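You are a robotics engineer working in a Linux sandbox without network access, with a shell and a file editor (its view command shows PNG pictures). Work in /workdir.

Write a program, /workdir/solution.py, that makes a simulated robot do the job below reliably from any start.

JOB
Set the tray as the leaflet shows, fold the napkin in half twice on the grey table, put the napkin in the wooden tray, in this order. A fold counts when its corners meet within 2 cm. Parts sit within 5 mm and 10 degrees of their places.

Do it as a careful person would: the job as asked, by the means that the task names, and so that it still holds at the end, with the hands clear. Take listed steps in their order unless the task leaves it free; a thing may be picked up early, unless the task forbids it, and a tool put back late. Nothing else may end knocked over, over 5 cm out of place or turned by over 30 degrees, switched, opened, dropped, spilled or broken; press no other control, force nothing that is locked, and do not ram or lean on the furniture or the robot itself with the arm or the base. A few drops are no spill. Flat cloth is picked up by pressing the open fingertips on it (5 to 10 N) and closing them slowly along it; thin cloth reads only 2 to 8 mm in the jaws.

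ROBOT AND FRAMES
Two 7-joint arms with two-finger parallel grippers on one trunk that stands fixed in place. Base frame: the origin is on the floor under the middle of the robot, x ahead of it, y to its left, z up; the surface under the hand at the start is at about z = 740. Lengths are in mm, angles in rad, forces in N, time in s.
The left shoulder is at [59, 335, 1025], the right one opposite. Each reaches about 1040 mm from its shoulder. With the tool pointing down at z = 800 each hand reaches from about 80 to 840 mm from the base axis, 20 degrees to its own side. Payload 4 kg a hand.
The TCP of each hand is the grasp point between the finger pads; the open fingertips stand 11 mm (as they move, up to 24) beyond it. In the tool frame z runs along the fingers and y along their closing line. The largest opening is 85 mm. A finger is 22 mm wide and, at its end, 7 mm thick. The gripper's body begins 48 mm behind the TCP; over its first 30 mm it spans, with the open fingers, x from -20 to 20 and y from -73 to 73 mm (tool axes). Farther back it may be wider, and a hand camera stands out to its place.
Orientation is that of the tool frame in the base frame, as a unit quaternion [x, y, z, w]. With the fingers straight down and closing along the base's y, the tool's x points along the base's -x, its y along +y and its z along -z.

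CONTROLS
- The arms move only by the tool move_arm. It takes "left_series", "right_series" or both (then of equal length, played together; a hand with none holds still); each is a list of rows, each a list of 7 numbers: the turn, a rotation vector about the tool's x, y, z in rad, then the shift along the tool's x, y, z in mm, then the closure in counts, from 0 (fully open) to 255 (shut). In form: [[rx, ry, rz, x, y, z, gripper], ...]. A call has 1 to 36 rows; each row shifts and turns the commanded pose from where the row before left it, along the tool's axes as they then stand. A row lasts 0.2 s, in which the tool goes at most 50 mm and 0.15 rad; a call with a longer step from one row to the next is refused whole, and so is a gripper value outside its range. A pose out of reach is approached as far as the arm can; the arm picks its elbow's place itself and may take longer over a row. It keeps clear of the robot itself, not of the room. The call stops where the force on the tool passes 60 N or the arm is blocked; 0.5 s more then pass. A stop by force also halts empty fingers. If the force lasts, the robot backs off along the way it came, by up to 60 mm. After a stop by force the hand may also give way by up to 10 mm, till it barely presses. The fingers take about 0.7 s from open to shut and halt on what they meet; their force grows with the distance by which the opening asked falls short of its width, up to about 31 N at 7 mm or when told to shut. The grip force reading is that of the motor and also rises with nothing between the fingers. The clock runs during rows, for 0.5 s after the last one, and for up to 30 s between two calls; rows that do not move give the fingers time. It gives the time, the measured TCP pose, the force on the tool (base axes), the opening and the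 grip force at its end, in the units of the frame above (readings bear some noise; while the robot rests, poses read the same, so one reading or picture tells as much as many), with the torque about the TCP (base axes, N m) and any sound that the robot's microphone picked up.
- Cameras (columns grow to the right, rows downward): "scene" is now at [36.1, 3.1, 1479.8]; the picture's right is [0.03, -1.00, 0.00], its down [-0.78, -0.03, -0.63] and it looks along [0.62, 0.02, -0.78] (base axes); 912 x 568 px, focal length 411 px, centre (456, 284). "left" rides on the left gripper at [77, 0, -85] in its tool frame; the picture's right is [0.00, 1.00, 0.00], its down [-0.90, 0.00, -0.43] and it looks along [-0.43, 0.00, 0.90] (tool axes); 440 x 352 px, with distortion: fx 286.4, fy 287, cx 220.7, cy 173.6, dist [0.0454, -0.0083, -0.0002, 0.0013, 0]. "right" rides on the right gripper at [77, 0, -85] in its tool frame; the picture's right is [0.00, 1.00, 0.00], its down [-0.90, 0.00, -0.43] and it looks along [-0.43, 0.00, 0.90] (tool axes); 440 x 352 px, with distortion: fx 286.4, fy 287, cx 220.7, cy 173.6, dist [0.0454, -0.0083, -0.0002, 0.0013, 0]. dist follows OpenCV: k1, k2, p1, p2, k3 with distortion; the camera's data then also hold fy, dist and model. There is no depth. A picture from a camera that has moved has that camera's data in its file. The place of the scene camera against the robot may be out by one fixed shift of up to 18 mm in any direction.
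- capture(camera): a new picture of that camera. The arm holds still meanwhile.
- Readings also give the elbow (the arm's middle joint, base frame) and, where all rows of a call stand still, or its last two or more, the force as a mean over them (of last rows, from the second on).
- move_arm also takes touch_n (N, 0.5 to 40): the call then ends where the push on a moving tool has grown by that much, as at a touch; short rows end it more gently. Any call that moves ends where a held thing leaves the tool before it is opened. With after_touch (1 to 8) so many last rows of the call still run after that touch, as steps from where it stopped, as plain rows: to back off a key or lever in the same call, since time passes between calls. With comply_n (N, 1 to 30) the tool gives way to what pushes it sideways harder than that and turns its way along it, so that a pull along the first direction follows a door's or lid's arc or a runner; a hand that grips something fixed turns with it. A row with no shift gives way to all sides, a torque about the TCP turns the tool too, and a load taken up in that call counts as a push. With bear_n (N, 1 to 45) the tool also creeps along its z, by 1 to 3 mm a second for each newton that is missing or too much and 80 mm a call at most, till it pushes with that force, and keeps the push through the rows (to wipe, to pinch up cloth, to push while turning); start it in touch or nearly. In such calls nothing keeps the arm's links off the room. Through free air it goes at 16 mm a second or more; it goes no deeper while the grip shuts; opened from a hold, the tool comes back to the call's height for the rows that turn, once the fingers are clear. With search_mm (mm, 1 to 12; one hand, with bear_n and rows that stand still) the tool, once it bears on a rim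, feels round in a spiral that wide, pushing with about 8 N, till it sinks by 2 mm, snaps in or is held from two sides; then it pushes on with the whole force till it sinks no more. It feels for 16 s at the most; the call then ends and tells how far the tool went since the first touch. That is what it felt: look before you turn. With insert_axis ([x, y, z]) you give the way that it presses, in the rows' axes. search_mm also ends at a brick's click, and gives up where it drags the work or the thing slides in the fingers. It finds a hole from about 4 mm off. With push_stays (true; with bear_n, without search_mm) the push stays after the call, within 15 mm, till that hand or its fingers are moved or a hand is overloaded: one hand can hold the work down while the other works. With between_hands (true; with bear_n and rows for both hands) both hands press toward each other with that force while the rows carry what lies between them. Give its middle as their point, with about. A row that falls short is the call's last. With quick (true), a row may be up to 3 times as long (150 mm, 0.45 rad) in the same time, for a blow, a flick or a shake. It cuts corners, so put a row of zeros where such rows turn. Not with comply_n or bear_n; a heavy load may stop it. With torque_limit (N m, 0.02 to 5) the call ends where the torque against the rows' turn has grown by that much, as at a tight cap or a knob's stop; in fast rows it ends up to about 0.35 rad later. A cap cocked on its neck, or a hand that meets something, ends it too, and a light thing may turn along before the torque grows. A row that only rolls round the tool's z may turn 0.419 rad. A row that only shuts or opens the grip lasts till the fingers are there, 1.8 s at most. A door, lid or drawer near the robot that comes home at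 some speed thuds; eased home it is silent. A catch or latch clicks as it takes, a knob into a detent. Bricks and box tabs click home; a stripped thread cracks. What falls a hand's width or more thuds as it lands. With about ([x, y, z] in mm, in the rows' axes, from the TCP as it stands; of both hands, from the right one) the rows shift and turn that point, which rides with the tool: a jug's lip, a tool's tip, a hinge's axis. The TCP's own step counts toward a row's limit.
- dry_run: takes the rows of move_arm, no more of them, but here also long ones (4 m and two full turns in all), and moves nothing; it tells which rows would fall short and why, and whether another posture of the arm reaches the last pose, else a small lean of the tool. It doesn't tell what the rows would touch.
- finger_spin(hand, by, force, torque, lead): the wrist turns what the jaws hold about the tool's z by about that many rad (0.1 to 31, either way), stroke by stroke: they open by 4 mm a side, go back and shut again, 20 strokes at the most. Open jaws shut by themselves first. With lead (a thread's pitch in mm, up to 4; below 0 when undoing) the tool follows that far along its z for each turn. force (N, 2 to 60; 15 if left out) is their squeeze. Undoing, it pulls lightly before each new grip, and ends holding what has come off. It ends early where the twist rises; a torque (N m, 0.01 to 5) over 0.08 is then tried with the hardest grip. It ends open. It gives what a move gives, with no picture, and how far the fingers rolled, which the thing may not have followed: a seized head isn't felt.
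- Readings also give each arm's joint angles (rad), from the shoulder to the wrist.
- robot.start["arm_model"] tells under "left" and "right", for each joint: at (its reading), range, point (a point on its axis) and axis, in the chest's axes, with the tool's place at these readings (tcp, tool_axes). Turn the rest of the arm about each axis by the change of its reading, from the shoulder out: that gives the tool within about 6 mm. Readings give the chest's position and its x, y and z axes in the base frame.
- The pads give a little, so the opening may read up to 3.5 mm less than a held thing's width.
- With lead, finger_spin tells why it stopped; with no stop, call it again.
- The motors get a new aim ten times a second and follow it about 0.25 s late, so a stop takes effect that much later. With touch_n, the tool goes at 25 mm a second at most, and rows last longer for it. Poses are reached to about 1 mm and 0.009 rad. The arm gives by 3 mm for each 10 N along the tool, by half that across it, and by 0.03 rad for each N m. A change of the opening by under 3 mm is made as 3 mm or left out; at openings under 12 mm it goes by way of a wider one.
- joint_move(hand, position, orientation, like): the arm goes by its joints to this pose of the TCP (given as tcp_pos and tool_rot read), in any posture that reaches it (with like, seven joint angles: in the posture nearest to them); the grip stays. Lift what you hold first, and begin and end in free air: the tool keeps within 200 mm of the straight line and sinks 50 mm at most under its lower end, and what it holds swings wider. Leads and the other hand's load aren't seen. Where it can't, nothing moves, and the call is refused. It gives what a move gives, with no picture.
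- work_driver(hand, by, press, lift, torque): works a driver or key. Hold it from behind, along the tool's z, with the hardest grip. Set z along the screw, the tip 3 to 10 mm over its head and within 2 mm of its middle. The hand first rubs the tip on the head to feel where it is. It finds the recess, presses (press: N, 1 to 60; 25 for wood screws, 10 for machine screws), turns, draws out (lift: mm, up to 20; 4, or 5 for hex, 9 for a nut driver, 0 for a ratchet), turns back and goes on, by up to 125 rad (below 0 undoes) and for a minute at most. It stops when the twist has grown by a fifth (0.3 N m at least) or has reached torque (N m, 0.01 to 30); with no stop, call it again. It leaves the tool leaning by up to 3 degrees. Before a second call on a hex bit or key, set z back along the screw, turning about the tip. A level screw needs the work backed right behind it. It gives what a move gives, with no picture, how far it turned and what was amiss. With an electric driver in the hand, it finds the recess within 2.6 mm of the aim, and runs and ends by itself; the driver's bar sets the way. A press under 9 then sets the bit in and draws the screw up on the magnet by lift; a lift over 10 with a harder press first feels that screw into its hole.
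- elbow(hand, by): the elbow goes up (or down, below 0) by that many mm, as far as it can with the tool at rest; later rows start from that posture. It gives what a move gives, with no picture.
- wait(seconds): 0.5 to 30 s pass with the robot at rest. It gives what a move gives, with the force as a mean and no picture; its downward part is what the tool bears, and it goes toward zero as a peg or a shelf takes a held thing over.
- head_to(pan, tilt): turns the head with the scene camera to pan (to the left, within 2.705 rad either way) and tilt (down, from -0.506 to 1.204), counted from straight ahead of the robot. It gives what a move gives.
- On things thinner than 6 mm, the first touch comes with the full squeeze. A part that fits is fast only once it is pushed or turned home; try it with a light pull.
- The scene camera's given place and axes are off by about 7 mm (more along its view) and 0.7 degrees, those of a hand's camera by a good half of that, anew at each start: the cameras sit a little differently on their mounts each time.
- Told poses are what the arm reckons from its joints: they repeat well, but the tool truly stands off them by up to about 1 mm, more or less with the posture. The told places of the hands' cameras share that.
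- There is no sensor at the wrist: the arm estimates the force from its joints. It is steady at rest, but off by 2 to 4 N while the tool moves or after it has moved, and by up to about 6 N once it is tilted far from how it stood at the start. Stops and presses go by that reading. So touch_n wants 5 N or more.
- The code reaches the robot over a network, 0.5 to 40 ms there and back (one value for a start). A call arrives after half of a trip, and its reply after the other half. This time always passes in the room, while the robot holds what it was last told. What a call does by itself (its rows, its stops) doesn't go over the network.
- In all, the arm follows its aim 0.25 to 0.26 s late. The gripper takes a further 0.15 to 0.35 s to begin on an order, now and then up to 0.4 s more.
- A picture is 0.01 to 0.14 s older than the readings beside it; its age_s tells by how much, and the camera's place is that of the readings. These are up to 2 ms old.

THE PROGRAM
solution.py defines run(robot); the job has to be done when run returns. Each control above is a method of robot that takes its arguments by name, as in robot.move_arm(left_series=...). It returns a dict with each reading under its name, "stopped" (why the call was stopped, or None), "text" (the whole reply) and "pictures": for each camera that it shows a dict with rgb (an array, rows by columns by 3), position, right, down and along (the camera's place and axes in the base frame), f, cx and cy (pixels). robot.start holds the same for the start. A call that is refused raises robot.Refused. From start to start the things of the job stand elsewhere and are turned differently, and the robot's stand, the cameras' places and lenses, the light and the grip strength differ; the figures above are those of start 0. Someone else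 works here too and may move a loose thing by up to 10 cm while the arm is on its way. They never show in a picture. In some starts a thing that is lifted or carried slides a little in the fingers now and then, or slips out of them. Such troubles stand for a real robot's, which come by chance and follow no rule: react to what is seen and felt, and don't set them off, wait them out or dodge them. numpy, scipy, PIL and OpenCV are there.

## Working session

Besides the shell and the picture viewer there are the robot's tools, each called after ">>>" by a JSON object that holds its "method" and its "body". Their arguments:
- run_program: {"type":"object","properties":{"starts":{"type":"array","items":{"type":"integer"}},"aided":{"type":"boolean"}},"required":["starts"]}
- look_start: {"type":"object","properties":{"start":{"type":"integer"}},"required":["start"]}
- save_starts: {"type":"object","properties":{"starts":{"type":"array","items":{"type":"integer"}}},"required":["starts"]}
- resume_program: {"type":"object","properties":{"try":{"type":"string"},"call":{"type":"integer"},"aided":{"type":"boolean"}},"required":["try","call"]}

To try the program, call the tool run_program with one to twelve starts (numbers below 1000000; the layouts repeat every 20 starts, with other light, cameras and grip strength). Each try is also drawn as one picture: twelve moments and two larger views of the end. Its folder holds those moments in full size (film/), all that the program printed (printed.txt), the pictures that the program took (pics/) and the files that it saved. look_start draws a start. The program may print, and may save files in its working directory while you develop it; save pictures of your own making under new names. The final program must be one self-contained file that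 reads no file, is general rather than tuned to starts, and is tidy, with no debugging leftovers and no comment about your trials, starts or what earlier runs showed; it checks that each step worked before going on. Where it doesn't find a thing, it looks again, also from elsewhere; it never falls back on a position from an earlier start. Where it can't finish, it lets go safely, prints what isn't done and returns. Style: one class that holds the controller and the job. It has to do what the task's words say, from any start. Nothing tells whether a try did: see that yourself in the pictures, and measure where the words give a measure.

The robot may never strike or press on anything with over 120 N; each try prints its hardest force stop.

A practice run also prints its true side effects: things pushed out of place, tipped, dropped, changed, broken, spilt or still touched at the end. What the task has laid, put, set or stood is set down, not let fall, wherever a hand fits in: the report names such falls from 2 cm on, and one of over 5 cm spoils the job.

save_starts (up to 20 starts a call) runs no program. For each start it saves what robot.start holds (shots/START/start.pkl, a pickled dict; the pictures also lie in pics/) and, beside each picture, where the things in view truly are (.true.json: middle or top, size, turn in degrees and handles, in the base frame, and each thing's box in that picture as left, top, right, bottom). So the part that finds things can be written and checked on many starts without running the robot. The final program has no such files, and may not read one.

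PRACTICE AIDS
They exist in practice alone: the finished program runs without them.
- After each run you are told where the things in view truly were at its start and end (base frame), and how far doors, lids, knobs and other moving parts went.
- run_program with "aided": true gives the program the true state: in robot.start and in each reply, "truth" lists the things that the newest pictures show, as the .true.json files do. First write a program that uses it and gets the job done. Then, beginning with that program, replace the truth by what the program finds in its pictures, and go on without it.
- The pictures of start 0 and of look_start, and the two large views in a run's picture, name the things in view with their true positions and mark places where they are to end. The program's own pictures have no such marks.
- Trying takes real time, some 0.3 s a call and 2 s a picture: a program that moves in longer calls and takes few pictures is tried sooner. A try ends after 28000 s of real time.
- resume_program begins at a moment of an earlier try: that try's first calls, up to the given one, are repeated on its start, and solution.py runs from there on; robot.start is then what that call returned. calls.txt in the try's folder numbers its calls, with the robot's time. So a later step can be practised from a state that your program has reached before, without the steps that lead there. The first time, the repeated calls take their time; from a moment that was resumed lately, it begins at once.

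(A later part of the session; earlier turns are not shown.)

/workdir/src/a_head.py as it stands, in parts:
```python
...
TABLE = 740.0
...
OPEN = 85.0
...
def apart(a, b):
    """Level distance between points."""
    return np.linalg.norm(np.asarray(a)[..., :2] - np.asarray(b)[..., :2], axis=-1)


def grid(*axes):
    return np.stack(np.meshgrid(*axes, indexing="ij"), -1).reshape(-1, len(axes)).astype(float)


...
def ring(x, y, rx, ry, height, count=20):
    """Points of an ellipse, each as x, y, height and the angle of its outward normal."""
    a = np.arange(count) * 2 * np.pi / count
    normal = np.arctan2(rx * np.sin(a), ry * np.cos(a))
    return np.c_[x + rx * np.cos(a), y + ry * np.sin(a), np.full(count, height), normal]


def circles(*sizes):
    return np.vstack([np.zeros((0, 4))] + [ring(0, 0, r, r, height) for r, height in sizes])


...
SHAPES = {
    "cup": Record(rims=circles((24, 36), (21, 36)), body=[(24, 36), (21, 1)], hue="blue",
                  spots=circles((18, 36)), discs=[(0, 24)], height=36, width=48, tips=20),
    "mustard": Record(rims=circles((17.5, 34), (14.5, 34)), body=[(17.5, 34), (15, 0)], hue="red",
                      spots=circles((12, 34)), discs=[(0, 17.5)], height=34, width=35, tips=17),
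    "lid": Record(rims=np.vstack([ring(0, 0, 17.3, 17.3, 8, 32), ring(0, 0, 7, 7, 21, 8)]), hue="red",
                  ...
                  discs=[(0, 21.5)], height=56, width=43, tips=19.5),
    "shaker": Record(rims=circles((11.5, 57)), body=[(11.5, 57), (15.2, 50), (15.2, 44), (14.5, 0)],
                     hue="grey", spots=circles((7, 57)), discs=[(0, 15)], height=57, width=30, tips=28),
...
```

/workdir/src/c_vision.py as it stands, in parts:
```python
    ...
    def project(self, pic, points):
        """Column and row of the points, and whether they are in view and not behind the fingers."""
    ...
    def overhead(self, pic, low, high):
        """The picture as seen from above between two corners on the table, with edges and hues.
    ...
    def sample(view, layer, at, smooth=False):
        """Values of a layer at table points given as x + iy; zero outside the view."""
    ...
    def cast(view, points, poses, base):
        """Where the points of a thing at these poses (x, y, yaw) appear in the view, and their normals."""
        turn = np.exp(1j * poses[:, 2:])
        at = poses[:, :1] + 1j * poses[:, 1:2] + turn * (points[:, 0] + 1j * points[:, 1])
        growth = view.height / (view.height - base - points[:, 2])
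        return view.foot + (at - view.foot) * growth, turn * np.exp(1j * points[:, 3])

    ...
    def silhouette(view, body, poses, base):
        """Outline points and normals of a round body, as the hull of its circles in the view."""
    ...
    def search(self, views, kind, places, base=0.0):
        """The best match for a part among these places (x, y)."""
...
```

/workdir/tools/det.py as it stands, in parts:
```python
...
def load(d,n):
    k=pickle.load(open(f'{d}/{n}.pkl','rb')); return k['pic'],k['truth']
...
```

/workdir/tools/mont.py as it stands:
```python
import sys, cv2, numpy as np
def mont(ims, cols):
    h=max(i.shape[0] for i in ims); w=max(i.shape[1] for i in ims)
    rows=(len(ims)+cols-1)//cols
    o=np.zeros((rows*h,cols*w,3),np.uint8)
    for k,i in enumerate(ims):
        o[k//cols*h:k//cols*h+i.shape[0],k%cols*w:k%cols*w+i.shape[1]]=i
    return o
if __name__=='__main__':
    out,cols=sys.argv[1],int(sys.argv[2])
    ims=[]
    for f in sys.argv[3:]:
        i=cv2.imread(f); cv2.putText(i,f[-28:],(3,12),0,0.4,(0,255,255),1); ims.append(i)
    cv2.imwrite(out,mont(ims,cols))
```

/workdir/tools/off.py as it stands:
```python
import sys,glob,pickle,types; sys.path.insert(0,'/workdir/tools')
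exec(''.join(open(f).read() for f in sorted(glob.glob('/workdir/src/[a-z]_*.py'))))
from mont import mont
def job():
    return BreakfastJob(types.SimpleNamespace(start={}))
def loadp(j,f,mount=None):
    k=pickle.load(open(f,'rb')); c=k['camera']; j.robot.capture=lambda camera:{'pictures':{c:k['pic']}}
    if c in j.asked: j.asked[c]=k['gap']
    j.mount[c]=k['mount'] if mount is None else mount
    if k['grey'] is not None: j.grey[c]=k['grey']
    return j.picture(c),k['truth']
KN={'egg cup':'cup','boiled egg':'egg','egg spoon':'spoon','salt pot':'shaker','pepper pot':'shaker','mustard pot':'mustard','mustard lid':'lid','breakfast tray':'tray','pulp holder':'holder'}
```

View /workdir/view/a.png

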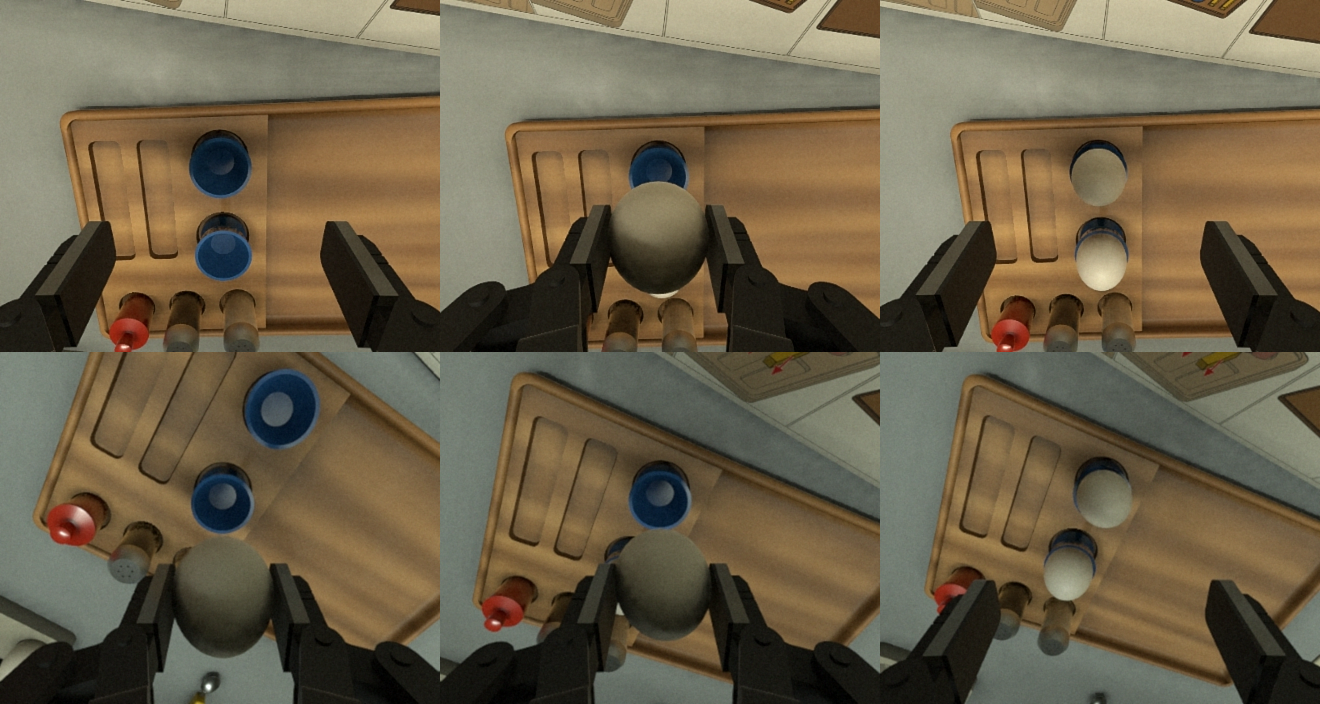

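```bash
cd /workdir && cat > /tmp/t.py <<'E'
exec(open('/workdir/tools/off.py').read())
j=job(); ims=[]
for f,i in (('160/p035',0),('160/p035',1),('166/p041',0),('176/p035',1)):
    pic,tr=loadp(j,'runs/033_start%s.pkl'%f); c=np.array([t for t in tr if t['name']=='egg cup'][i]['centre']); v=j.overhead(pic,c-100,c+100)
    P=np.array([[c[0],c[1],0]]); m=j.cast(v,circles((24,36)),P,12)[0].mean(); i0,k0=(m.real-v.low[0])*v.scale,(m.imag-v.low[1])*v.scale; r=int(42*v.scale); i0=int(i0); k0=int(k0)
    a=v.rgb[i0-r:i0+r,k0-r:k0+r][:,:,::-1]; e=np.uint8(np.clip(abs(v.edge[i0-r:i0+r,k0-r:k0+r])*200,0,255)); K=330/(2*r)
    a=cv2.resize(cv2.convertScaleAbs(a,alpha=1.6),(330,330),interpolation=cv2.INTER_CUBIC); e=cv2.resize(np.dstack([e]*3),(330,330))
    for pts in (circles((24,36),(21,36),(9,16)),):
        for z in j.cast(v,pts,P,12)[0][0]:
            for im in a,e: cv2.circle(im,(int(((z.imag-v.low[1])*v.scale-k0+r+.5)*K),int(((z.real-v.low[0])*v.scale-i0+r+.5)*K)),1,(0,0,255),-1)
    for z in j.silhouette(v,SHAPES['cup'].body,P,12)[0][0]:
        for im in a,e: cv2.circle(im,(int(((z.imag-v.low[1])*v.scale-k0+r+.5)*K),int(((z.real-v.low[0])*v.scale-i0+r+.5)*K)),1,(0,255,0),-1)
    ims.append(np.vstack([a,e]))
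cv2.imwrite('view/a.png',np.hstack(ims))
E
python3 /tmp/t.py
```

```text
(no output)
```

View /workdir/view/a.png

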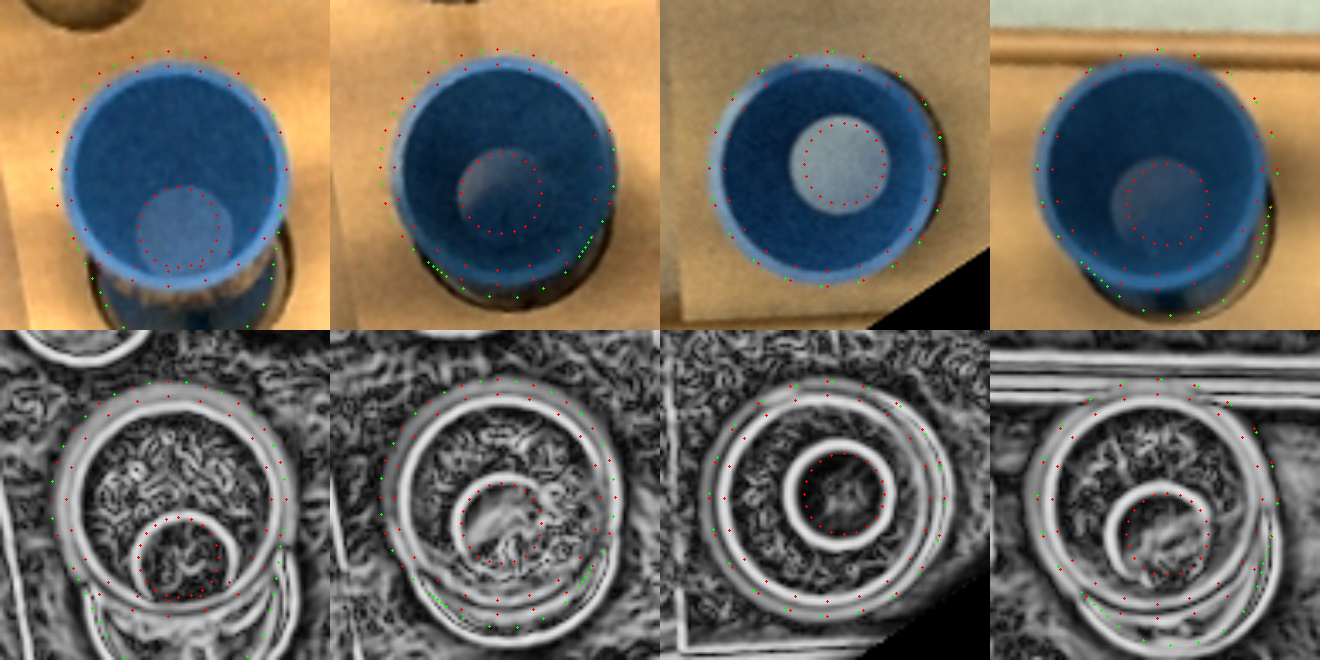

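```bash
cd /workdir && cat > /tmp/t.py <<'E'
exec(open('/workdir/tools/off.py').read())
import collections
j=job(); data=collections.defaultdict(list)
for d in sorted(glob.glob('runs/033_*')):
    fs=sorted(glob.glob(d+'/p*.pkl'))
    for f in fs[16:]:
        pic,tr=loadp(j,f)
        if pic.camera!='right' or pic.gap!=OPEN or pic.position[2]>1080: continue
        for t in tr:
            k=KN.get(t['name'])
            if k in('cup','mustard','lid','shaker','egg') and t['tilt']<2:
                c=np.array(t['centre']); col,row,seen=j.project(pic,c+grid([-25,25],[-25,25],[0]))
                if not seen.all(): continue
                if k in('cup','mustard') and any(KN.get(u['name']) in('egg','lid') and apart(u['centre'],c)<10 for u in tr): continue
                v=j.overhead(pic,c-90,c+90); data[k].append((v,c,t['foot_top_z'][0]-TABLE,f))
pickle.dump(dict(data),open('/tmp/round.pkl','wb'))
ims=[]
for k,L in data.items():
    H=SHAPES[k]['height'] if isinstance(SHAPES[k],dict) else SHAPES[k].height
    rs=np.arange(3,28,0.5); hs=np.arange(0,60,1.0); M=np.zeros((len(hs),len(rs)))
    pts=np.vstack([ring(0,0,r,r,h,24) for h in hs for r in rs])
    for v,c,b,f in L:
        at,n=j.cast(v,pts,np.array([[c[0],c[1],0]]),b); M+=(j.sample(v,v.edge,at,True)/n**2).real.reshape(len(hs),len(rs),24).mean(2)
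    M/=len(L); from scipy.ndimage import maximum_filter
    pk=np.argwhere((M==maximum_filter(M,3))&(M>0.25)); print(k,len(L),[(rs[b],hs[a],M[a,b].round(2)) for a,b in pk])
    ims.append(cv2.resize(np.uint8(np.clip(M[::-1]*350,0,255)),(250,600),interpolation=0))
cv2.imwrite('view/a.png',np.hstack(ims))
E
python3 /tmp/t.py | sed 's/np.float64//g'
```

```text
shaker 141 [((18.5), (5.0), (0.34)), ((16.0), (45.0), (0.5)), ((15.5), (50.0), (0.5)), ((11.0), (56.0), (0.72))]
mustard 43 [((13.0), (0.0), (0.36)), ((18.0), (4.0), (0.36)), ((11.5), (6.0), (0.38)), ((19.0), (9.0), (0.37)), ((11.0), (17.0), (0.3)), ((20.0), (19.0), (0.43)), ((16.0), (29.0), (0.67)), ((14.0), (33.0), (0.77)), ((17.5), (33.0), (0.69))]
cup 77 [((21.0), (0.0), (0.42)), ((25.5), (8.0), (0.31)), ((27.0), (12.0), (0.32)), ((11.0), (15.0), (0.66)), ((20.5), (35.0), (0.86))]
lid 28 [((17.5), (8.0), (0.8)), ((3.5), (22.0), (0.45)), ((7.0), (25.0), (0.37))]
egg 63 [((25.0), (0.0), (0.27)), ((22.0), (29.0), (0.51)), ((19.5), (37.0), (0.55)), ((19.0), (39.0), (0.55))]
```

View /workdir/view/a.png

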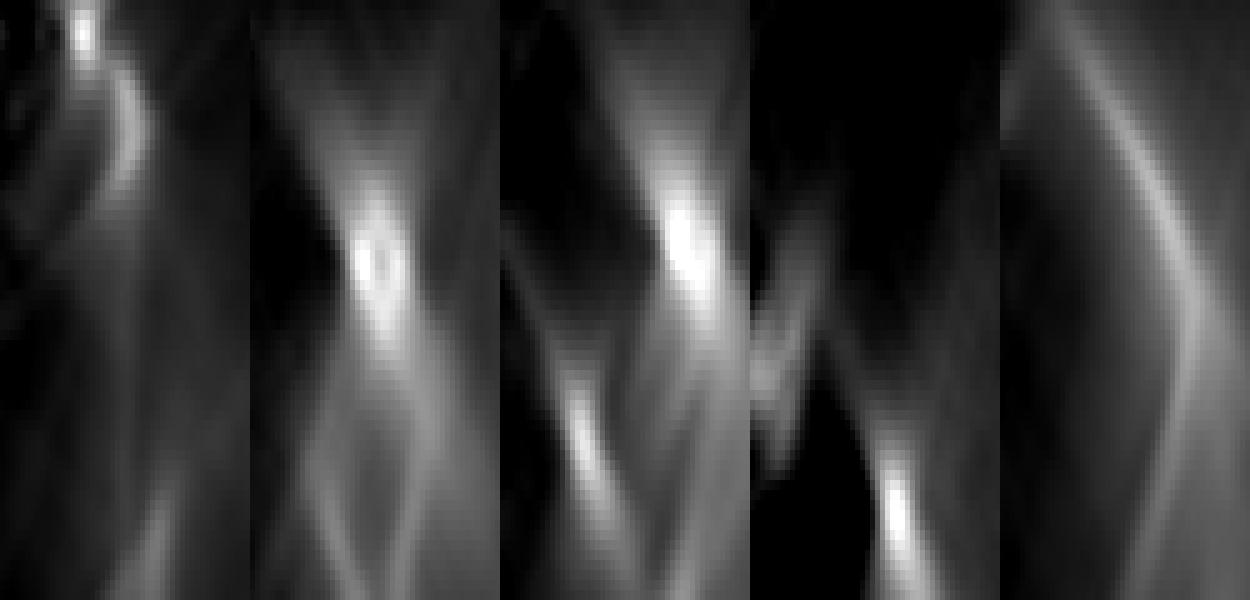

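```bash
cd /workdir && cat > /tmp/t2.py <<'E'
exec(open('/workdir/tools/off.py').read())
j=job(); data=pickle.load(open('/tmp/round.pkl','rb'))
def ev(k,**kw):
    old=dict(vars(SHAPES[k])); vars(SHAPES[k]).update(kw); E=[];S=[]; sh=np.arange(-9,9.1,1.5)
    for v,c,b,f in data[k]:
        r=j.search([v],k,c[:2]+grid(sh,sh),b)
        if hasattr(r,'at'): E.append(apart(r.at,c)); S.append(r.score)
    vars(SHAPES[k]).update(old); print(k,list(kw),'err',np.percentile(E,[50,90,97,100]).round(1),'score',np.percentile(S,[0,5,50]).round(2))
ev('cup'); ev('cup',rims=circles((23,35.5),(20.4,35.5),(11,15)),body=[(23,35.5),(21,0)]); ev('cup',rims=circles((20.4,35.5),(11,15)),body=[(23,35.5),(21,0)])
ev('mustard'); ev('mustard',rims=circles((17.4,33.5),(14.1,33.5)),body=[(17.4,33.5),(13.5,0)]);ev('mustard',rims=circles((17.4,33.5),(14.1,33.5)),body=[(17.4,33.5),(15,0)])
ev('shaker'); ev('shaker',rims=circles((11.1,56)),body=[(11.1,56),(15.5,50),(15.7,44),(14.5,0)])
ev('egg'); ev('egg',body=[(7,54.5),(12.5,50),(16.5,44),(19.7,37),(21.8,29),(21.6,24),(20.3,17),(17,10),(12,4)]); ev('lid')
E
python3 /tmp/t2.py
```

```text
cup [] err [0.9 2.2 3.3 5.1] score [0.53 0.55 0.63]
cup ['rims', 'body'] err [0.9 1.7 1.9 2.7] score [0.49 0.54 0.66]
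cup ['rims', 'body'] err [0.8 1.6 1.8 2.3] score [0.48 0.51 0.68]
mustard [] err [0.9 1.6 1.8 1.9] score [0.48 0.52 0.61]
mustard ['rims', 'body'] err [0.9 1.5 1.6 4.5] score [0.49 0.51 0.65]
mustard ['rims', 'body'] err [1.  1.4 1.6 1.7] score [0.5  0.53 0.64]
shaker [] err [1.  2.1 2.5 9.6] score [0.22 0.44 0.59]
shaker ['rims', 'body'] err [ 0.9  1.6  2.2 12.3] score [0.25 0.48 0.6 ]
egg [] err [ 1.1  2.5  3.6 18.9] score [0.   0.56 0.65]
egg ['body'] err [ 1.1  2.8  3.3 18.9] score [0.   0.52 0.65]
lid [] err [0.8 1.4 1.8 2.2] score [0.53 0.55 0.63]
```

```bash
cd /workdir && python3 - <<'E'
import re
p='src/a_head.py'; s=open(p).read()
s=s.replace('rims=circles((24, 36), (21, 36)), body=[(24, 36), (21, 1)]','rims=circles((20.4, 35.5), (11, 15)), body=[(23, 35.5), (21, 0)]')
s=s.replace('rims=circles((17.5, 34), (14.5, 34)), body=[(17.5, 34), (15, 0)]','rims=circles((17.4, 33.5), (14.1, 33.5)), body=[(17.4, 33.5), (15, 0)]')
s=s.replace('rims=circles((11.5, 57)), body=[(11.5, 57), (15.2, 50), (15.2, 44), (14.5, 0)]','rims=circles((11.1, 56)), body=[(11.1, 56), (15.5, 50), (15.7, 44), (14.5, 0)]')
open(p,'w').write(s)
E
cat tools/base.py tools/cloth.py
```

```text
import time, pickle, os
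import numpy as np, cv2
from scipy.spatial.transform import Rotation as Rot
Z=np.array([0,0,1.0]); HS=('left','right')
SH={'left':np.array([59,335,1025.]),'right':np.array([59,-335,1025.])}
START=int(os.getcwd().split('start')[-1].split('_')[0]) if 'start' in os.getcwd() else 0
VAR=START//20
def log(*a):
    with open('log.txt','a') as f: print(*a,file=f)
def unit(v): v=np.array(v,float); return v/np.linalg.norm(v)
def head(v): return np.arctan2(v[1],v[0])
def wrap(a): return (a+np.pi)%(2*np.pi)-np.pi
def cnt(w): return float(np.clip(3*(85-w),0,255))
def tip(w): return 11+np.sqrt(56.8**2-(37-(85-w)/2)**2)-43
def tool(yaw, lean=0.0, side=0.0):
    c,s=np.cos(yaw),np.sin(yaw)
    return np.array([[c,s,0],[s,-c,0],[0,0,-1.0]])@Rot.from_rotvec([side,lean,0]).as_matrix()
def angles(R):
    up=R.T@-Z; ax=np.cross(up,Z); n=np.linalg.norm(ax)
    rv=ax/n*np.arctan2(n,up[2]) if n>1e-9 else np.zeros(3)
    R0=R@Rot.from_rotvec(-rv).as_matrix()
    return np.array([head(R0[:,0]),rv[1],rv[0]])
def lean_to(R,d,a):
    return Rot.from_rotvec(unit(np.cross(Z,[d[0],d[1],0]))*a).as_matrix()@R
def reachable(h,p,R,lim=722):
    """lean R toward the shoulder just as far as needed"""
    for a in np.arange(0,1.0,0.02):
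        R1=lean_to(R,SH[h]-p,a)
        if np.linalg.norm(p-309*R1[:,2]-SH[h])<lim: break
    return R1
class Halt(Exception): pass
class Base:
    def __init__(s, robot):
        s.r=robot; s.last=robot.start; s.grip={}; s.chunk=36; s.ey=0; s.loose=False
        for h in HS:
            w=s.last[h+'_gripper_width']; s.grip[h]=255 if s.last[h+'_gripper_force']>10 else cnt(w)
    def pose(s,h):
        return np.array(s.last[h+'_tcp_pos'],float), Rot.from_quat(s.last[h+'_tool_rot']).as_matrix()
    def state(s,h,p,R,g):
        a=angles(R); psi=head(p-SH[h]); a[0]=psi+wrap(a[0]-psi)
        return np.array([*p,*a,g])
    def move(s,step=25,turn=0.12,**kw):
        ways={h:kw.pop(h) for h in HS if h in kw}; st={}
        for h,way in ways.items():
            p,R=s.pose(h); g=s.grip[h]; st[h]=[s.state(h,p,R,g)]
            for w in way:
                w=list(w)+[None]*3
                p=p if w[0] is None else np.array(w[0],float); R=R if w[1] is None else w[1]; g=g if w[2] is None else w[2]
                st[h].append(s.state(h,p,R,g))
            s.grip[h]=g
        rows={h:[] for h in ways}
        for i in range(len(next(iter(ways.values())))):
            k=1
            for h in ways:
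                d=st[h][i+1]-st[h][i]; w=ways[h][i]
                k=max(k,int(np.ceil(max(np.linalg.norm(d[:3])/step,np.linalg.norm(d[3:6])/turn))),w[3] if len(w)>3 else 1)
            for h in ways:
                S=np.linspace(st[h][i],st[h][i+1],k+1)
                for a,b in zip(S,S[1:]):
                    Ra,Rb=tool(*a[3:6]),tool(*b[3:6])
                    rows[h].append([float(v) for v in (*Rot.from_matrix(Ra.T@Rb).as_rotvec(),*(Ra.T@(b[:3]-a[:3])),b[6])])
        n=len(next(iter(rows.values())))
        for i in range(0,n,s.chunk):
            s.last=s.r.move_arm(**{h+'_series':v[i:i+s.chunk] for h,v in rows.items()},**kw)
            s.ey=max(s.ey,s.last['left_elbow'][1])
            if s.last['stopped'] and 'left the tool' in s.last['stopped'] and (s.loose or min(s.grip[h] for h in ways)<200):
                log('  (left the tool)'); return s.move(step,turn,**ways,**kw)
            if s.last['stopped']:
                log('  stopped:',s.last['stopped'][:150])
                if 'touch_n' not in kw: s.show('halt'); raise Halt()
                break
        for h in ways:
            e=np.linalg.norm(s.pose(h)[0]-st[h][-1][:3])
            if e>10 and not kw: log('  SHORT',h,np.round(s.pose(h)[0]-st[h][-1][:3]),[l[:160] for l in s.last['text'].split('\n') if 'row' in l])
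        return s.last
    def go(s,h,*way,**kw): return s.move(**{h:way},**kw)
    def show(s,tag='',hs=HS,q=False):
        L=s.last
        ey,s.ey=s.ey,0
        log(tag,'t',L['clock'],'EY%.0f'%ey,*[f"{h[0]} {np.round(L[h+'_tcp_pos']).astype(int).tolist()} Fz{L[h+'_force'][2]} w{L[h+'_gripper_width']} ey{L[h+'_elbow'][1]:.0f}"+(f" q{np.round(L[h+'_joint angles'],1).tolist()}" if q else '') for h in hs])
    def snap(s,cam,tag):
        r=s.r.capture(camera=cam); pic=r['pictures'][cam]
        pickle.dump(dict(pic=pic,last={k:v for k,v in s.last.items() if k!='pictures'},truth=r.get('truth')),open(tag+'.pkl','wb'))
        cv2.imwrite(tag+'.png',pic['rgb'][:,:,::-1])
        return r
    def truth(s,name,r=None):
        return [t for t in (r or s.r.start)['truth'] if t['name']==name]
def nap(b,tag,cam='scene',quiet=False):
    r=b.snap(cam,tag); n=[t for t in r['truth'] if t['name']=='napkin']
    if n:
        C=np.array(n[0]['own_corners'])
        if not quiet: log(tag,str(C.astype(int).tolist()).replace(' ',''),'top',n[0]['top_z'],'open',n[0]['lies_open'],*['d%d%d %.0f'%(i,j,np.linalg.norm(C[i]-C[j])) for i,j in((0,1),(3,2),(0,3),(1,2),(0,2),(1,3)) if np.linalg.norm(C[i]-C[j])<70])
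        return C
def run(robot):
    t=time.time(); b=Base(robot)
    try: main(b)
    except Halt: pass
    log('real',round(time.time()-t)); robot.head_to(pan=-2.5,tilt=-0.3)
def pinch(b,hs,w,f=7,scoop=None,slow=False):
    al=lambda *w,**kw: b.move(**{h:w for h in hs},**kw)
    al((None,None,None,5),bear_n=f)
    end=5 if slow else 13; ws=list(np.linspace(w,end,int((w-end)//4)+1))+[3]; way={}
    for h in hs:
        way[h]=[]; p=b.pose(h)[0]
        for x0,x in zip(ws,ws[1:]):
            if scoop is not None: p=p+scoop*(x0-x)/2*(0.6 if x==3 else 1); way[h].append((p,None,None,1))
            way[h].append((None,None,cnt(x) if x>3 else 255,1))
        way[h].append((None,None,None,2))
    b.move(**way,bear_n=f)
GHOST=False; TZ=740
def flat(v): return np.array([v[0],v[1],0.0])
def perp(v): return np.array([-v[1],v[0],0.0])
def along(a): return np.array([np.cos(a),np.sin(a),0.0])
def tilted(R,l):
    return Rot.from_rotvec(np.cross(Z,flat(l))).as_matrix()@R
def reach(h,pt,R0,l=(0,0,0),d=None,lim=712,w=0):
    """pose for fingertip point pt"""
    d=unit(flat(SH[h]-pt) if d is None else d)
    for a in np.arange(0,1.2,0.02):
        R=tilted(R0,np.array(l,float)+a*d)
        p=pt-tip(w)*R[:,2]
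        if np.linalg.norm(p-309*R[:,2]-SH[h])<lim: break
    return p,R
def posture(h,p,R):
    W=p-309*R[:,2]-SH[h]; d=min(np.linalg.norm(W),733); az=head(W); sg=1 if h=='right' else -1
    q2=np.arctan2(np.hypot(*W[:2]),W[2])-np.arccos((420.8**2+d*d-314.3**2)/(2*420.8*d)); q4=np.arccos((d*d-420.8**2-314.3**2)/(2*420.8*314.3))
    a,q6,g=(Rot.from_euler('ZY',[az,q2+q4]).inv()*Rot.from_matrix(R)).as_euler('ZYZ')
    if abs(a)>2.2: a,q6,g=wrap(a+np.pi),-q6,g+np.pi
    return [float(x) for x in (sg*az,q2,0,q4,-sg*a,q6,sg*wrap(np.pi-g))]
def swing(b,h,p,R,g=None):
    p=np.array(p,float); like=posture(h,p,R)
    b.last=b.r.joint_move(hand=h,position=p.tolist(),orientation=Rot.from_matrix(R).as_quat().tolist(),like=like)
    if b.last['stopped']: log('  stopped: swing',b.last['stopped']); raise Halt()
    d=np.array(b.last[h+'_joint angles'])-like
    if abs(d).max()>0.25: log('  like',h,np.round(like,1),np.round(d,1))
    if g is not None and abs(g-b.grip[h])>5: b.go(h,(None,None,g,1))
def park(b,*hs):
    for h in hs: swing(b,h,[740,SH[h][1],1140],tool(0,0.95))
def lid_away(b):
    c=np.array(b.truth('mustard lid')[0]['centre']); t=b.truth('breakfast tray')[0]; a=np.radians(t['yaw'])
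    jobs=[(c,752,np.array(t['centre'])+along(a)*135,773,12)]
    for e in b.truth('boiled egg'):
        if e['centre'][2]<770 and e['centre'][1]>100: jobs.append((np.array(e['centre']),755,np.array(t['centre'])+along(a)*58+perp(along(a))*5,765,43))
    for c,z,q,zq,w in jobs:
        R=tool(head(c-SH['right']),0.3); p=np.array([c[0],c[1],z])-tip(w)*R[:,2]
        b.go('right',(p+Z*80,R,cnt(w+25)),(p,),(None,None,cnt(w-8),4),(p+Z*100,),step=35)
        R=tool(0,0.3); p=np.array([q[0],q[1],zq])-tip(w)*R[:,2]
        b.go('right',(p+Z*80,R),(p,),(None,None,cnt(w+25),4),(p+Z*100,),step=35)
    aside(b); b.show('lid')
def aside(b):
    swing(b,'right',[450,-250,950],tool(0,0.2))
def order(C):
    """near-right, far-right, far-left, near-left indices"""
    d=C-C.mean(0); i=int(np.argmin(d[:,0]+d[:,1])); o=np.argsort(wrap(np.arctan2(d[:,1],d[:,0])-head(d[i])+0.1)%(2*np.pi)); return o
def predrag(b,K,goal,yaw):
    c=flat(K.mean(0)); a0=head(K[1]+K[2]-K[0]-K[3]); best=None; w=50; h='left'
    for r in [(-125,y) for y in range(-110,70,10)]+[(x,-125) for x in range(-110,30,10)]:
        at=lambda c,a:c+r[0]*along(a)+r[1]*perp(along(a)); d=at(goal,yaw)-at(c,a0); a=a0
        for i in range(10): a+=np.cross(at(0,a),d/10)[2]/(116**2+r[0]**2+r[1]**2)
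        cost=abs(a-yaw)-0.1*unit(at(0,a0))@unit(d)
        if best is None or cost<best[0]: best=cost,r,at(c,a0),d,a
    _,r,m,d,a=best; m=m+TZ*Z; log('drag',r,d.round(),np.degrees([a0,a]).round())
    p,R=reach(h,m+Z*8,tool(a0),w=w)
    swing(b,h,p+Z*110,R,cnt(w)); b.go(h,(p,),(None,None,None,1),step=35)
    b.go(h,(None,None,None,4),bear_n=6); g=b.pose(h)[0]+d
    b.go(h,(g,Rot.from_rotvec(Z*(a-a0)).as_matrix()@R),step=10,turn=0.03,bear_n=6); b.show('dragged')
    b.go(h,(g+Z*110,))
def take(b,tag,P,R0,L,w,f,D={},**kw):
    G={}
    for h in HS:
        p,R=reach(h,P[h]+Z*7,R0[h],L[h],D.get(h),w=w); G[h]=(p+Z*11*abs(R[2,0]),R)
    swing(b,'left',G['left'][0]+Z*100,G['left'][1])
    p,R=G['right']; swing(b,'right',p+[0,-130,120],R)
    b.move(left=[(G['left'][0]+Z*30,None,cnt(w)),(G['left'][0],),(None,None,None,1)],right=[(p+Z*40,None,cnt(w)),(p,),(None,None,None,1)])
    if not GHOST: pinch(b,HS,w,f,**kw)
    b.show(tag+' shut %s'%[round(float(np.arccos(-G[h][1][2,2])),2) for h in HS])
def path(b,P,R0,L,u,pts,D={},**kw):
    b.move(**{h:[reach(h,P[h]+u*s+Z*z,R0[h],L[h]+u*(a[h] if isinstance(a,dict) else a),D.get(h)) for s,z,a in pts] for h in HS},**kw)
def lay(b,tag,P,R0,L,u,H,end,back,D={},lean=0.25,a0=0):
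    path(b,P,R0,L,u,[(20-back,H,a0),(70-back,H-35,a0),(end-20,22,lean),(end,8,lean)],D,step=12); b.show(tag+' down')
    b.move(**{h:[(None,None,cnt(30),1)] for h in HS})
    path(b,P,R0,L,u,[(end+20,50,lean),(end+20,90,lean)],D,step=20)
def gaps(tag,C,pairs,u,v):
    log(tag,'GAP',*['%d%d(u%+.0f v%+.0f)%.0f'%(i,j,(C[i]-C[j])@u,(C[i]-C[j])@v,np.linalg.norm(C[i]-C[j])) for i,j in pairs])
def view(b,tag,c):
    if b.pose('right')[0][1]>-200:
        p,R=b.pose('right'); b.go('right',(p+[0,-120,40],),step=40); aside(b)
    swing(b,'left',*reach('left',np.array([min(c[0],680)-20,min(c[1],280),880]),tool(0,0.44)),0); b.show(tag+' view')
    return nap(b,tag,'left')
def fold1(b,C,o,w=45,f=8,bias=0,share=0):
    K=C[o]; near=(K[0]+K[3])/2; far=(K[1]+K[2])/2; v=unit(flat(far-near)); m=(near+far)/2; half=np.linalg.norm(far-near)/2
    v=unit(v*(1-share)+share*unit(perp(K[0]+K[1]-K[2]-K[3]))); u=-perp(v); near,far=m-v*half,m+v*half
    P={'right':flat(near)+v*15+TZ*Z+u*bias,'left':flat(far)-v*15+TZ*Z+u*bias}
    R0={'right':tool(head(v)),'left':tool(head(v))}; L={'left':np.zeros(3),'right':np.zeros(3)}
    take(b,'f1',P,R0,L,w,f,D={'right':-v,'left':-v})
    P={'right':P['right']-v*2,'left':P['left']+v*2}; H=152-w/2; a=dict(left=0.1,right=0.55)
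    path(b,P,R0,L,u,[(0,30,dict(left=0,right=0.15)),(0,H+25,a),(-75,H+25,a)],step=15); b.show('f1 up')
    if not GHOST: nap(b,'f1up',quiet=True)
    lay(b,'f1',P,R0,L,u,H,112,75,a0=a)
    C1=view(b,'f1end',(near+far)/2+u*50)
    if GHOST: C1=C.copy(); C1[o[[0,3]]]=near-u*18; C1[o[[1,2]]]=far-u*18
    gaps('f1',C1[o],((0,3),(1,2)),u,v)
    return C1
def fold2(b,C,o,w=50,f=9,ins=16,ln=0.2,bias=0,insr=None,slow=False):
    K=C[o]; near=(K[0]+K[3])/2; far=(K[1]+K[2])/2; u=unit(flat(near-far)); v=-perp(u); m=flat(near+far)/2+TZ*Z+u*bias
    P={'left':m-v*ins,'right':m-v*(149-(insr or 16))}
    R0={'left':tool(head(v)),'right':tool(head(-v))}; L={'left':v*ln,'right':-v*ln}
    take(b,'f2',P,R0,L,w,f,slow=slow,D={'left':v,'right':-v})
    P={'right':P['right']-v*2,'left':P['left']+v*2}; H=152-w/2
    path(b,P,R0,L,u,[(0,30,0),(0,H+25,0),(-95,H+25,0)],step=15); b.show('f2 up')
    if not GHOST: nap(b,'f2up',quiet=True)
    lay(b,'f2',P,R0,L,u,H,92,95)
    C1=view(b,'f2end',m-v*75+u*30)
    if GHOST: C1=C*0+m-u*40
    gaps('f2',C1[o],((0,3),(1,2),(0,1),(3,2),(0,2),(3,1)),u,v)
    return C1,u,v
def carry(b,C,o,u,v,t,w=45,f=8,ins=17,out=6,scoop=True,far=False,ln=0.2,slow=False):
    K=flat(C.mean(0))+TZ*Z; m=K+u*(148+out-w/2) if not far else K-u*(out+4-w/2)
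    P={'left':m-v*ins,'right':m-v*(149-17)}
    R0={'left':tool(head(v)),'right':tool(head(-v))}; L={'left':v*ln,'right':-v*ln}
    take(b,'c',P,R0,L,w,f,scoop=(u if far else -u) if scoop else None,slow=slow,D={'left':v,'right':-v})
    H=148+out-w+6 if scoop else 148+out-w/2-8
    path(b,P,R0,L,u,[(-20,30,0),(-80,H+10,0),(-80,H+100,0)] if not far else [(20,30,0),(60,H+10,0),(60,H+100,0)],step=15); b.show('c up')
    if not GHOST: nap(b,'cup',quiet=True)
    c=flat(t['top'])+Z*(TZ+8); X=along(np.radians(t['yaw'])); v2=X*np.sign(X[1]); u2=perp(v2)
    c=c-X*8; half=np.linalg.norm(P['left']-P['right'])/2+2
    P={'left':c+v2*half-u2*70,'right':c-v2*half-u2*70}; R0={'left':tool(head(v2)),'right':tool(head(-v2))}
    L={'left':v2*(0.1 if X[1]>0 else 0.3),'right':-v2*(0.3 if X[1]>0 else 0.05)}
    D={'left':u2+0.5*v2,'right':u2}
    path(b,P,R0,L,u2,[(40,H+92,0),(-10,H+25,0)],D,step=20); b.show('c over')
    if not GHOST: nap(b,'cover',quiet=True)
    lay(b,'c',P,R0,L,u2,H,H+8,15,D)
    p,R=b.pose('left'); b.go('left',(p+[0,100,60],),step=40); swing(b,'left',[500,250,1000],tool(0,0.3))
    swing(b,'right',*reach('right',c+Z*140+u2*20,tool(0,0.44)),0); b.show('c end')
    if GHOST: return
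    C=nap(b,'cend','right'); gaps('c',C[o],((0,3),(1,2),(0,1),(3,2),(0,2),(3,1)),u2,v2); log('corner at',np.round([(C.mean(0)-c)@u2,(C.mean(0)-c)@v2]))
def prepare(b,C,front,hy):
    o=order(C); K=C[o]; near=(K[0]+K[3])/2; yaw=0.04
    y=min(near[1],hy+165); x=max(front+20,min(near[0],59-15+np.sqrt(695**2-(y+335)**2))); goal=np.array([x,y,0]); log('goal',goal.round(),'from',near.round())
    v=along(yaw); c=goal+v*152; predrag(b,K,c,yaw)
    C1=view(b,'n1',c)
    if GHOST: C1=C.copy(); C1[o]=[c+151*(i*v+j*perp(v)) for i,j in((-1,-1),(1,-1),(1,1),(-1,1))]
    return C1,o
def begin(b):
    park(b,'left'); aside(b); b.show('park',q=True); lid_away(b)
    return prepare(b,nap(b,'n0'),b.truth('grey table')[0]['top'][0]-345,b.truth('pulp holder')[0]['centre'][1]+70)
def order_of(run):
    d=pickle.load(open(f'/workdir/runs/{run}/n0.pkl','rb')); return order(np.array([t for t in d['truth'] if t['name']=='napkin'][0]['own_corners']))

def carry1(b,C,o,u,v,t,mid,w=45,f=8,out=6):
    h='right'; K=flat(C.mean(0))+TZ*Z; d=u if mid else unit(u-v); Ln=148 if mid else 205
    m=K+d*(Ln+out-w/2)-(v*74 if mid else 0); R0=tool(head(perp(d)*np.sign(perp(d)[0]+0.01*(-perp(d)[1])))) if not mid else tool(head(-v))
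    park(b,'left'); ax=flat(R0[:,0]); p,R=reach(h,m+Z*7,R0,d=ax*np.sign(ax@(SH[h]-m)),w=w)
    swing(b,h,p+Z*100,R); b.go(h,(p+Z*30,None,cnt(w)),(p,),(None,None,None,1)); pinch(b,[h],w,f); b.show('c shut')
    H=Ln+out-w/2-8; pt=lambda P,R0,d,s,z,a:reach(h,P+d*s+Z*z,R0,d*a)
    b.go(h,pt(m,R0,d,-20,30,0),pt(m,R0,d,-Ln*0.6,H+10,0),pt(m,R0,d,-Ln*0.6,H+90,0),step=15); b.snap('scene','cup')
    c=flat(t['top'])+Z*(TZ+8); X=along(np.radians(t['yaw'])); v2=X*np.sign(X[1]); u2=perp(v2); d2=u2 if mid else unit(u2-v2)
    R2=Rot.from_rotvec(Z*wrap(head(d2)-head(d))).as_matrix()@R0; P=c-d2*(Ln/2-4)
    b.go(h,pt(P,R2,d2,40,H+85,0),pt(P,R2,d2,-10,H+25,0),step=20); b.snap('scene','cover')
    b.go(h,*[pt(P,R2,d2,*x) for x in [(5,H,0),(55,H-35,0),(H-12,22,0.25),(H+8,8,0.25)]],step=12)
    b.go(h,(None,None,cnt(30),1)); b.go(h,pt(P,R2,d2,H+28,50,0.25),pt(P,R2,d2,H+28,110,0.25),step=20)
    swing(b,h,*reach(h,c+Z*140+u2*20,tool(0,0.44)),0); nap(b,'cend',h)
def jog(b,C,u,v,tag,depth=20):
    h='left'; K=flat(C.mean(0))+TZ*Z; d=unit(u-v); m=K+d*depth; p,R=reach(h,m+Z*7,tool(head(d)),w=85)
    swing(b,h,p+Z*100,R,0); b.go(h,(p,),(None,None,None,1)); b.go(h,(None,None,None,5),bear_n=5)
    b.go(h,*[(None,None,cnt(x),1) for x in np.arange(80,2*(depth+11)-12,-4)],bear_n=5); b.snap(h,tag+'in')
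    b.go(h,(b.pose(h)[0]+Z*100,)); return view(b,tag,K+d*100)

def rel(C,o):
    C=C[o]; return ' '.join('%d,%d'%tuple(x[:2]) for x in (C-C[0])[1:])+' M%d'%max(np.linalg.norm(a-c) for a in C for c in C)
def hang1(b,tag,o,m,d,H,back,end,w=45,f=8,h='left',flip=False,lean=0.25,**kw):
    R0=tool(head(-perp(d))+(np.pi if flip else 0)); ax=flat(R0[:,0]); p,R=reach(h,m+Z*7,R0,d=ax*np.sign(ax@(SH[h]-m)),w=w)
    swing(b,h,p+Z*100,R); b.go(h,(p+Z*30,None,cnt(w)),(p,),(None,None,None,1)); pinch(b,[h],w,f,**kw); wd=b.last[h+'_gripper_width']
    pt=lambda s,z,a:reach(h,m+d*s+Z*z,R0,d*a)
    b.go(h,*([pt(0,30,0),pt(0,H+25,0)] if tag=='f2' else [pt(-20,30,0),pt(-90,H+5,0)]),pt(-back,H+25,0),(None,None,None,3),step=15)
    Ch=nap(b,tag+'up',quiet=True); wd2=b.last[h+'_gripper_width']
    b.go(h,*[pt(*x) for x in [(20-back,H,0),(70-back,H-35,0),(end-20,22,lean),(end,8,lean)]],step=12)
    b.go(h,(None,None,cnt(30),1)); b.go(h,pt(end+20,50,lean),pt(end+20,90,lean),step=20)
    C=view(b,tag+'end',m+d*(end-60))
    if Ch is not None:
        K=Ch[o]; hs=' '.join('%d,%d'%(x[2],x[1]) for x in (K-K[0])[1:])
    else: hs='?'
    log('RES',tag,'w%.0f/%.0f'%(wd,wd2),'hang',hs,'->',rel(C,o))
    return C

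def fold1r(b,C,o,w=45,f=8):
    K=C[o]; near=(K[0]+K[3])/2; far=(K[1]+K[2])/2; v=unit(flat(far-near)); u=perp(v)
    P={'right':flat(near)+v*15+TZ*Z,'left':flat(far)-v*15+TZ*Z}
    R0={h:tool(head(v)) for h in HS}; L={h:np.zeros(3) for h in HS}
    take(b,'f1',P,R0,L,w,f,D={'right':-v,'left':-v})
    P={'right':P['right']-v*2,'left':P['left']+v*2}; H=152-w/2; a=dict(left=-0.1,right=-0.4); e=dict(left=0.2,right=0.0); D={'right':-v,'left':-v}
    path(b,P,R0,L,u,[(0,30,dict(left=0,right=-0.15)),(-20,H+25,a),(-160,H+30,a),(-140,H,a),(-90,H-35,a),(7,22,e),(27,8,e)],D,step=13); b.show('f1 down')
    b.move(**{h:[(None,None,cnt(30),1)] for h in HS})
    path(b,P,R0,L,u,[(40,50,e),(30,90,a)],D,step=20)
    return view(b,'f1end',(near+far)/2-u*30)
def fold2r(b,C,o,w=50,f=9,ins=16,ln=0.2,bias=0,bo=0,insc=16,wc=None,**kw):
    K=C[o]; near=(K[0]+K[3])/2; far=(K[1]+K[2])/2; u=unit(flat(near-far)); v=-perp(u); m=flat(near+far)/2+TZ*Z
    P={'right':m+v*ins-u*bo,'left':m+v*(149-insc)-u*bias}
    R0={'left':tool(head(v)),'right':tool(head(-v))}; L={'left':v*ln,'right':-v*ln}
    take(b,'f2',P,R0,L,w,f,D={'left':v,'right':-v},**kw); ws='w%.0f/%.0f'%tuple(b.last[h+'_gripper_width'] for h in HS); b.snap('right','f2grip')
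    P={'right':m+v*(ins-2),'left':m+v*(151-insc)}; H=152-w/2; end=min(92,m[0]-470); back=H+60-end
    path(b,P,R0,L,u,[(0,30,0),(0,H+25,0),(-back,H+25,0)],step=15); b.show('f2 up')
    nap(b,'f2up',quiet=True)
    lay(b,'f2',P,R0,L,u,H,end,back,lean=0.15)
    C1=view(b,'f2end',m+v*75+u*(end-60)); log('RES f2',ws,rel(C1,o))
    return C1,u,v
def two_stage(b,C,o,u,v,ins=18,tw=0.0,w=42,lift=50,tag='a'):
    K=flat(C.mean(0))+TZ*Z; m=K+u*(148+6-w/2); ln=0.2 if ins<25 else 0.3
    h='left'; P=m+v*(149-ins); R0=tool(head(v)); p,R=reach(h,P+Z*7,R0,v*ln,w=w)
    swing(b,h,p+Z*100,R); b.go(h,(p+Z*30,None,cnt(w)),(p,),(None,None,None,1)); pinch(b,[h],w,8)
    P=P-u*38; b.go(h,reach(h,P+u*15+Z*25,R0,v*ln),reach(h,P+Z*lift,R0,v*(ln+tw)),step=12)
    g='right'; Q=m+v*14-u*38; Rg=tool(head(-v)); p,R=reach(g,Q+Z*22,Rg,-v*0.35,d=-v,w=0)
    swing(b,g,p+[0,-130,130],R); b.go(g,(p-R[:,2]*70,None,cnt(70))); b.snap(g,tag+'0')
    b.go(g,(p,),step=15); b.snap(g,tag+'1'); b.go(g,(None,None,cnt(14),1),(None,None,255,1)); b.snap(g,tag+'2')
    b.go(h,(None,None,cnt(50),1)); b.snap(h,tag+'3'); P=m+v*133-u*38; b.go(h,reach(h,P+Z*22,R0,v*0.2),step=12); b.go(h,(None,None,cnt(14),1),(None,None,255,1)); b.snap(h,tag+'4')
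    ws='w%.0f/%.0f'%tuple(b.last[h+'_gripper_width'] for h in HS)
    P={'left':P,'right':Q}; R0={'left':R0,'right':Rg}; L={'left':v*0.2,'right':-v*0.35}; H=108
    path(b,P,R0,L,u,[(-60,H,0),(-130,H+25,0)],{'right':-v},step=15); nap(b,tag+'up',quiet=True)
    lay(b,tag,P,R0,L,u,H,0,H+50,{'right':-v},lean=0.15)
    C1=view(b,tag+'end',K+v*75+u*75); log('RES',tag,ws,rel(C1,o)); return C1
```

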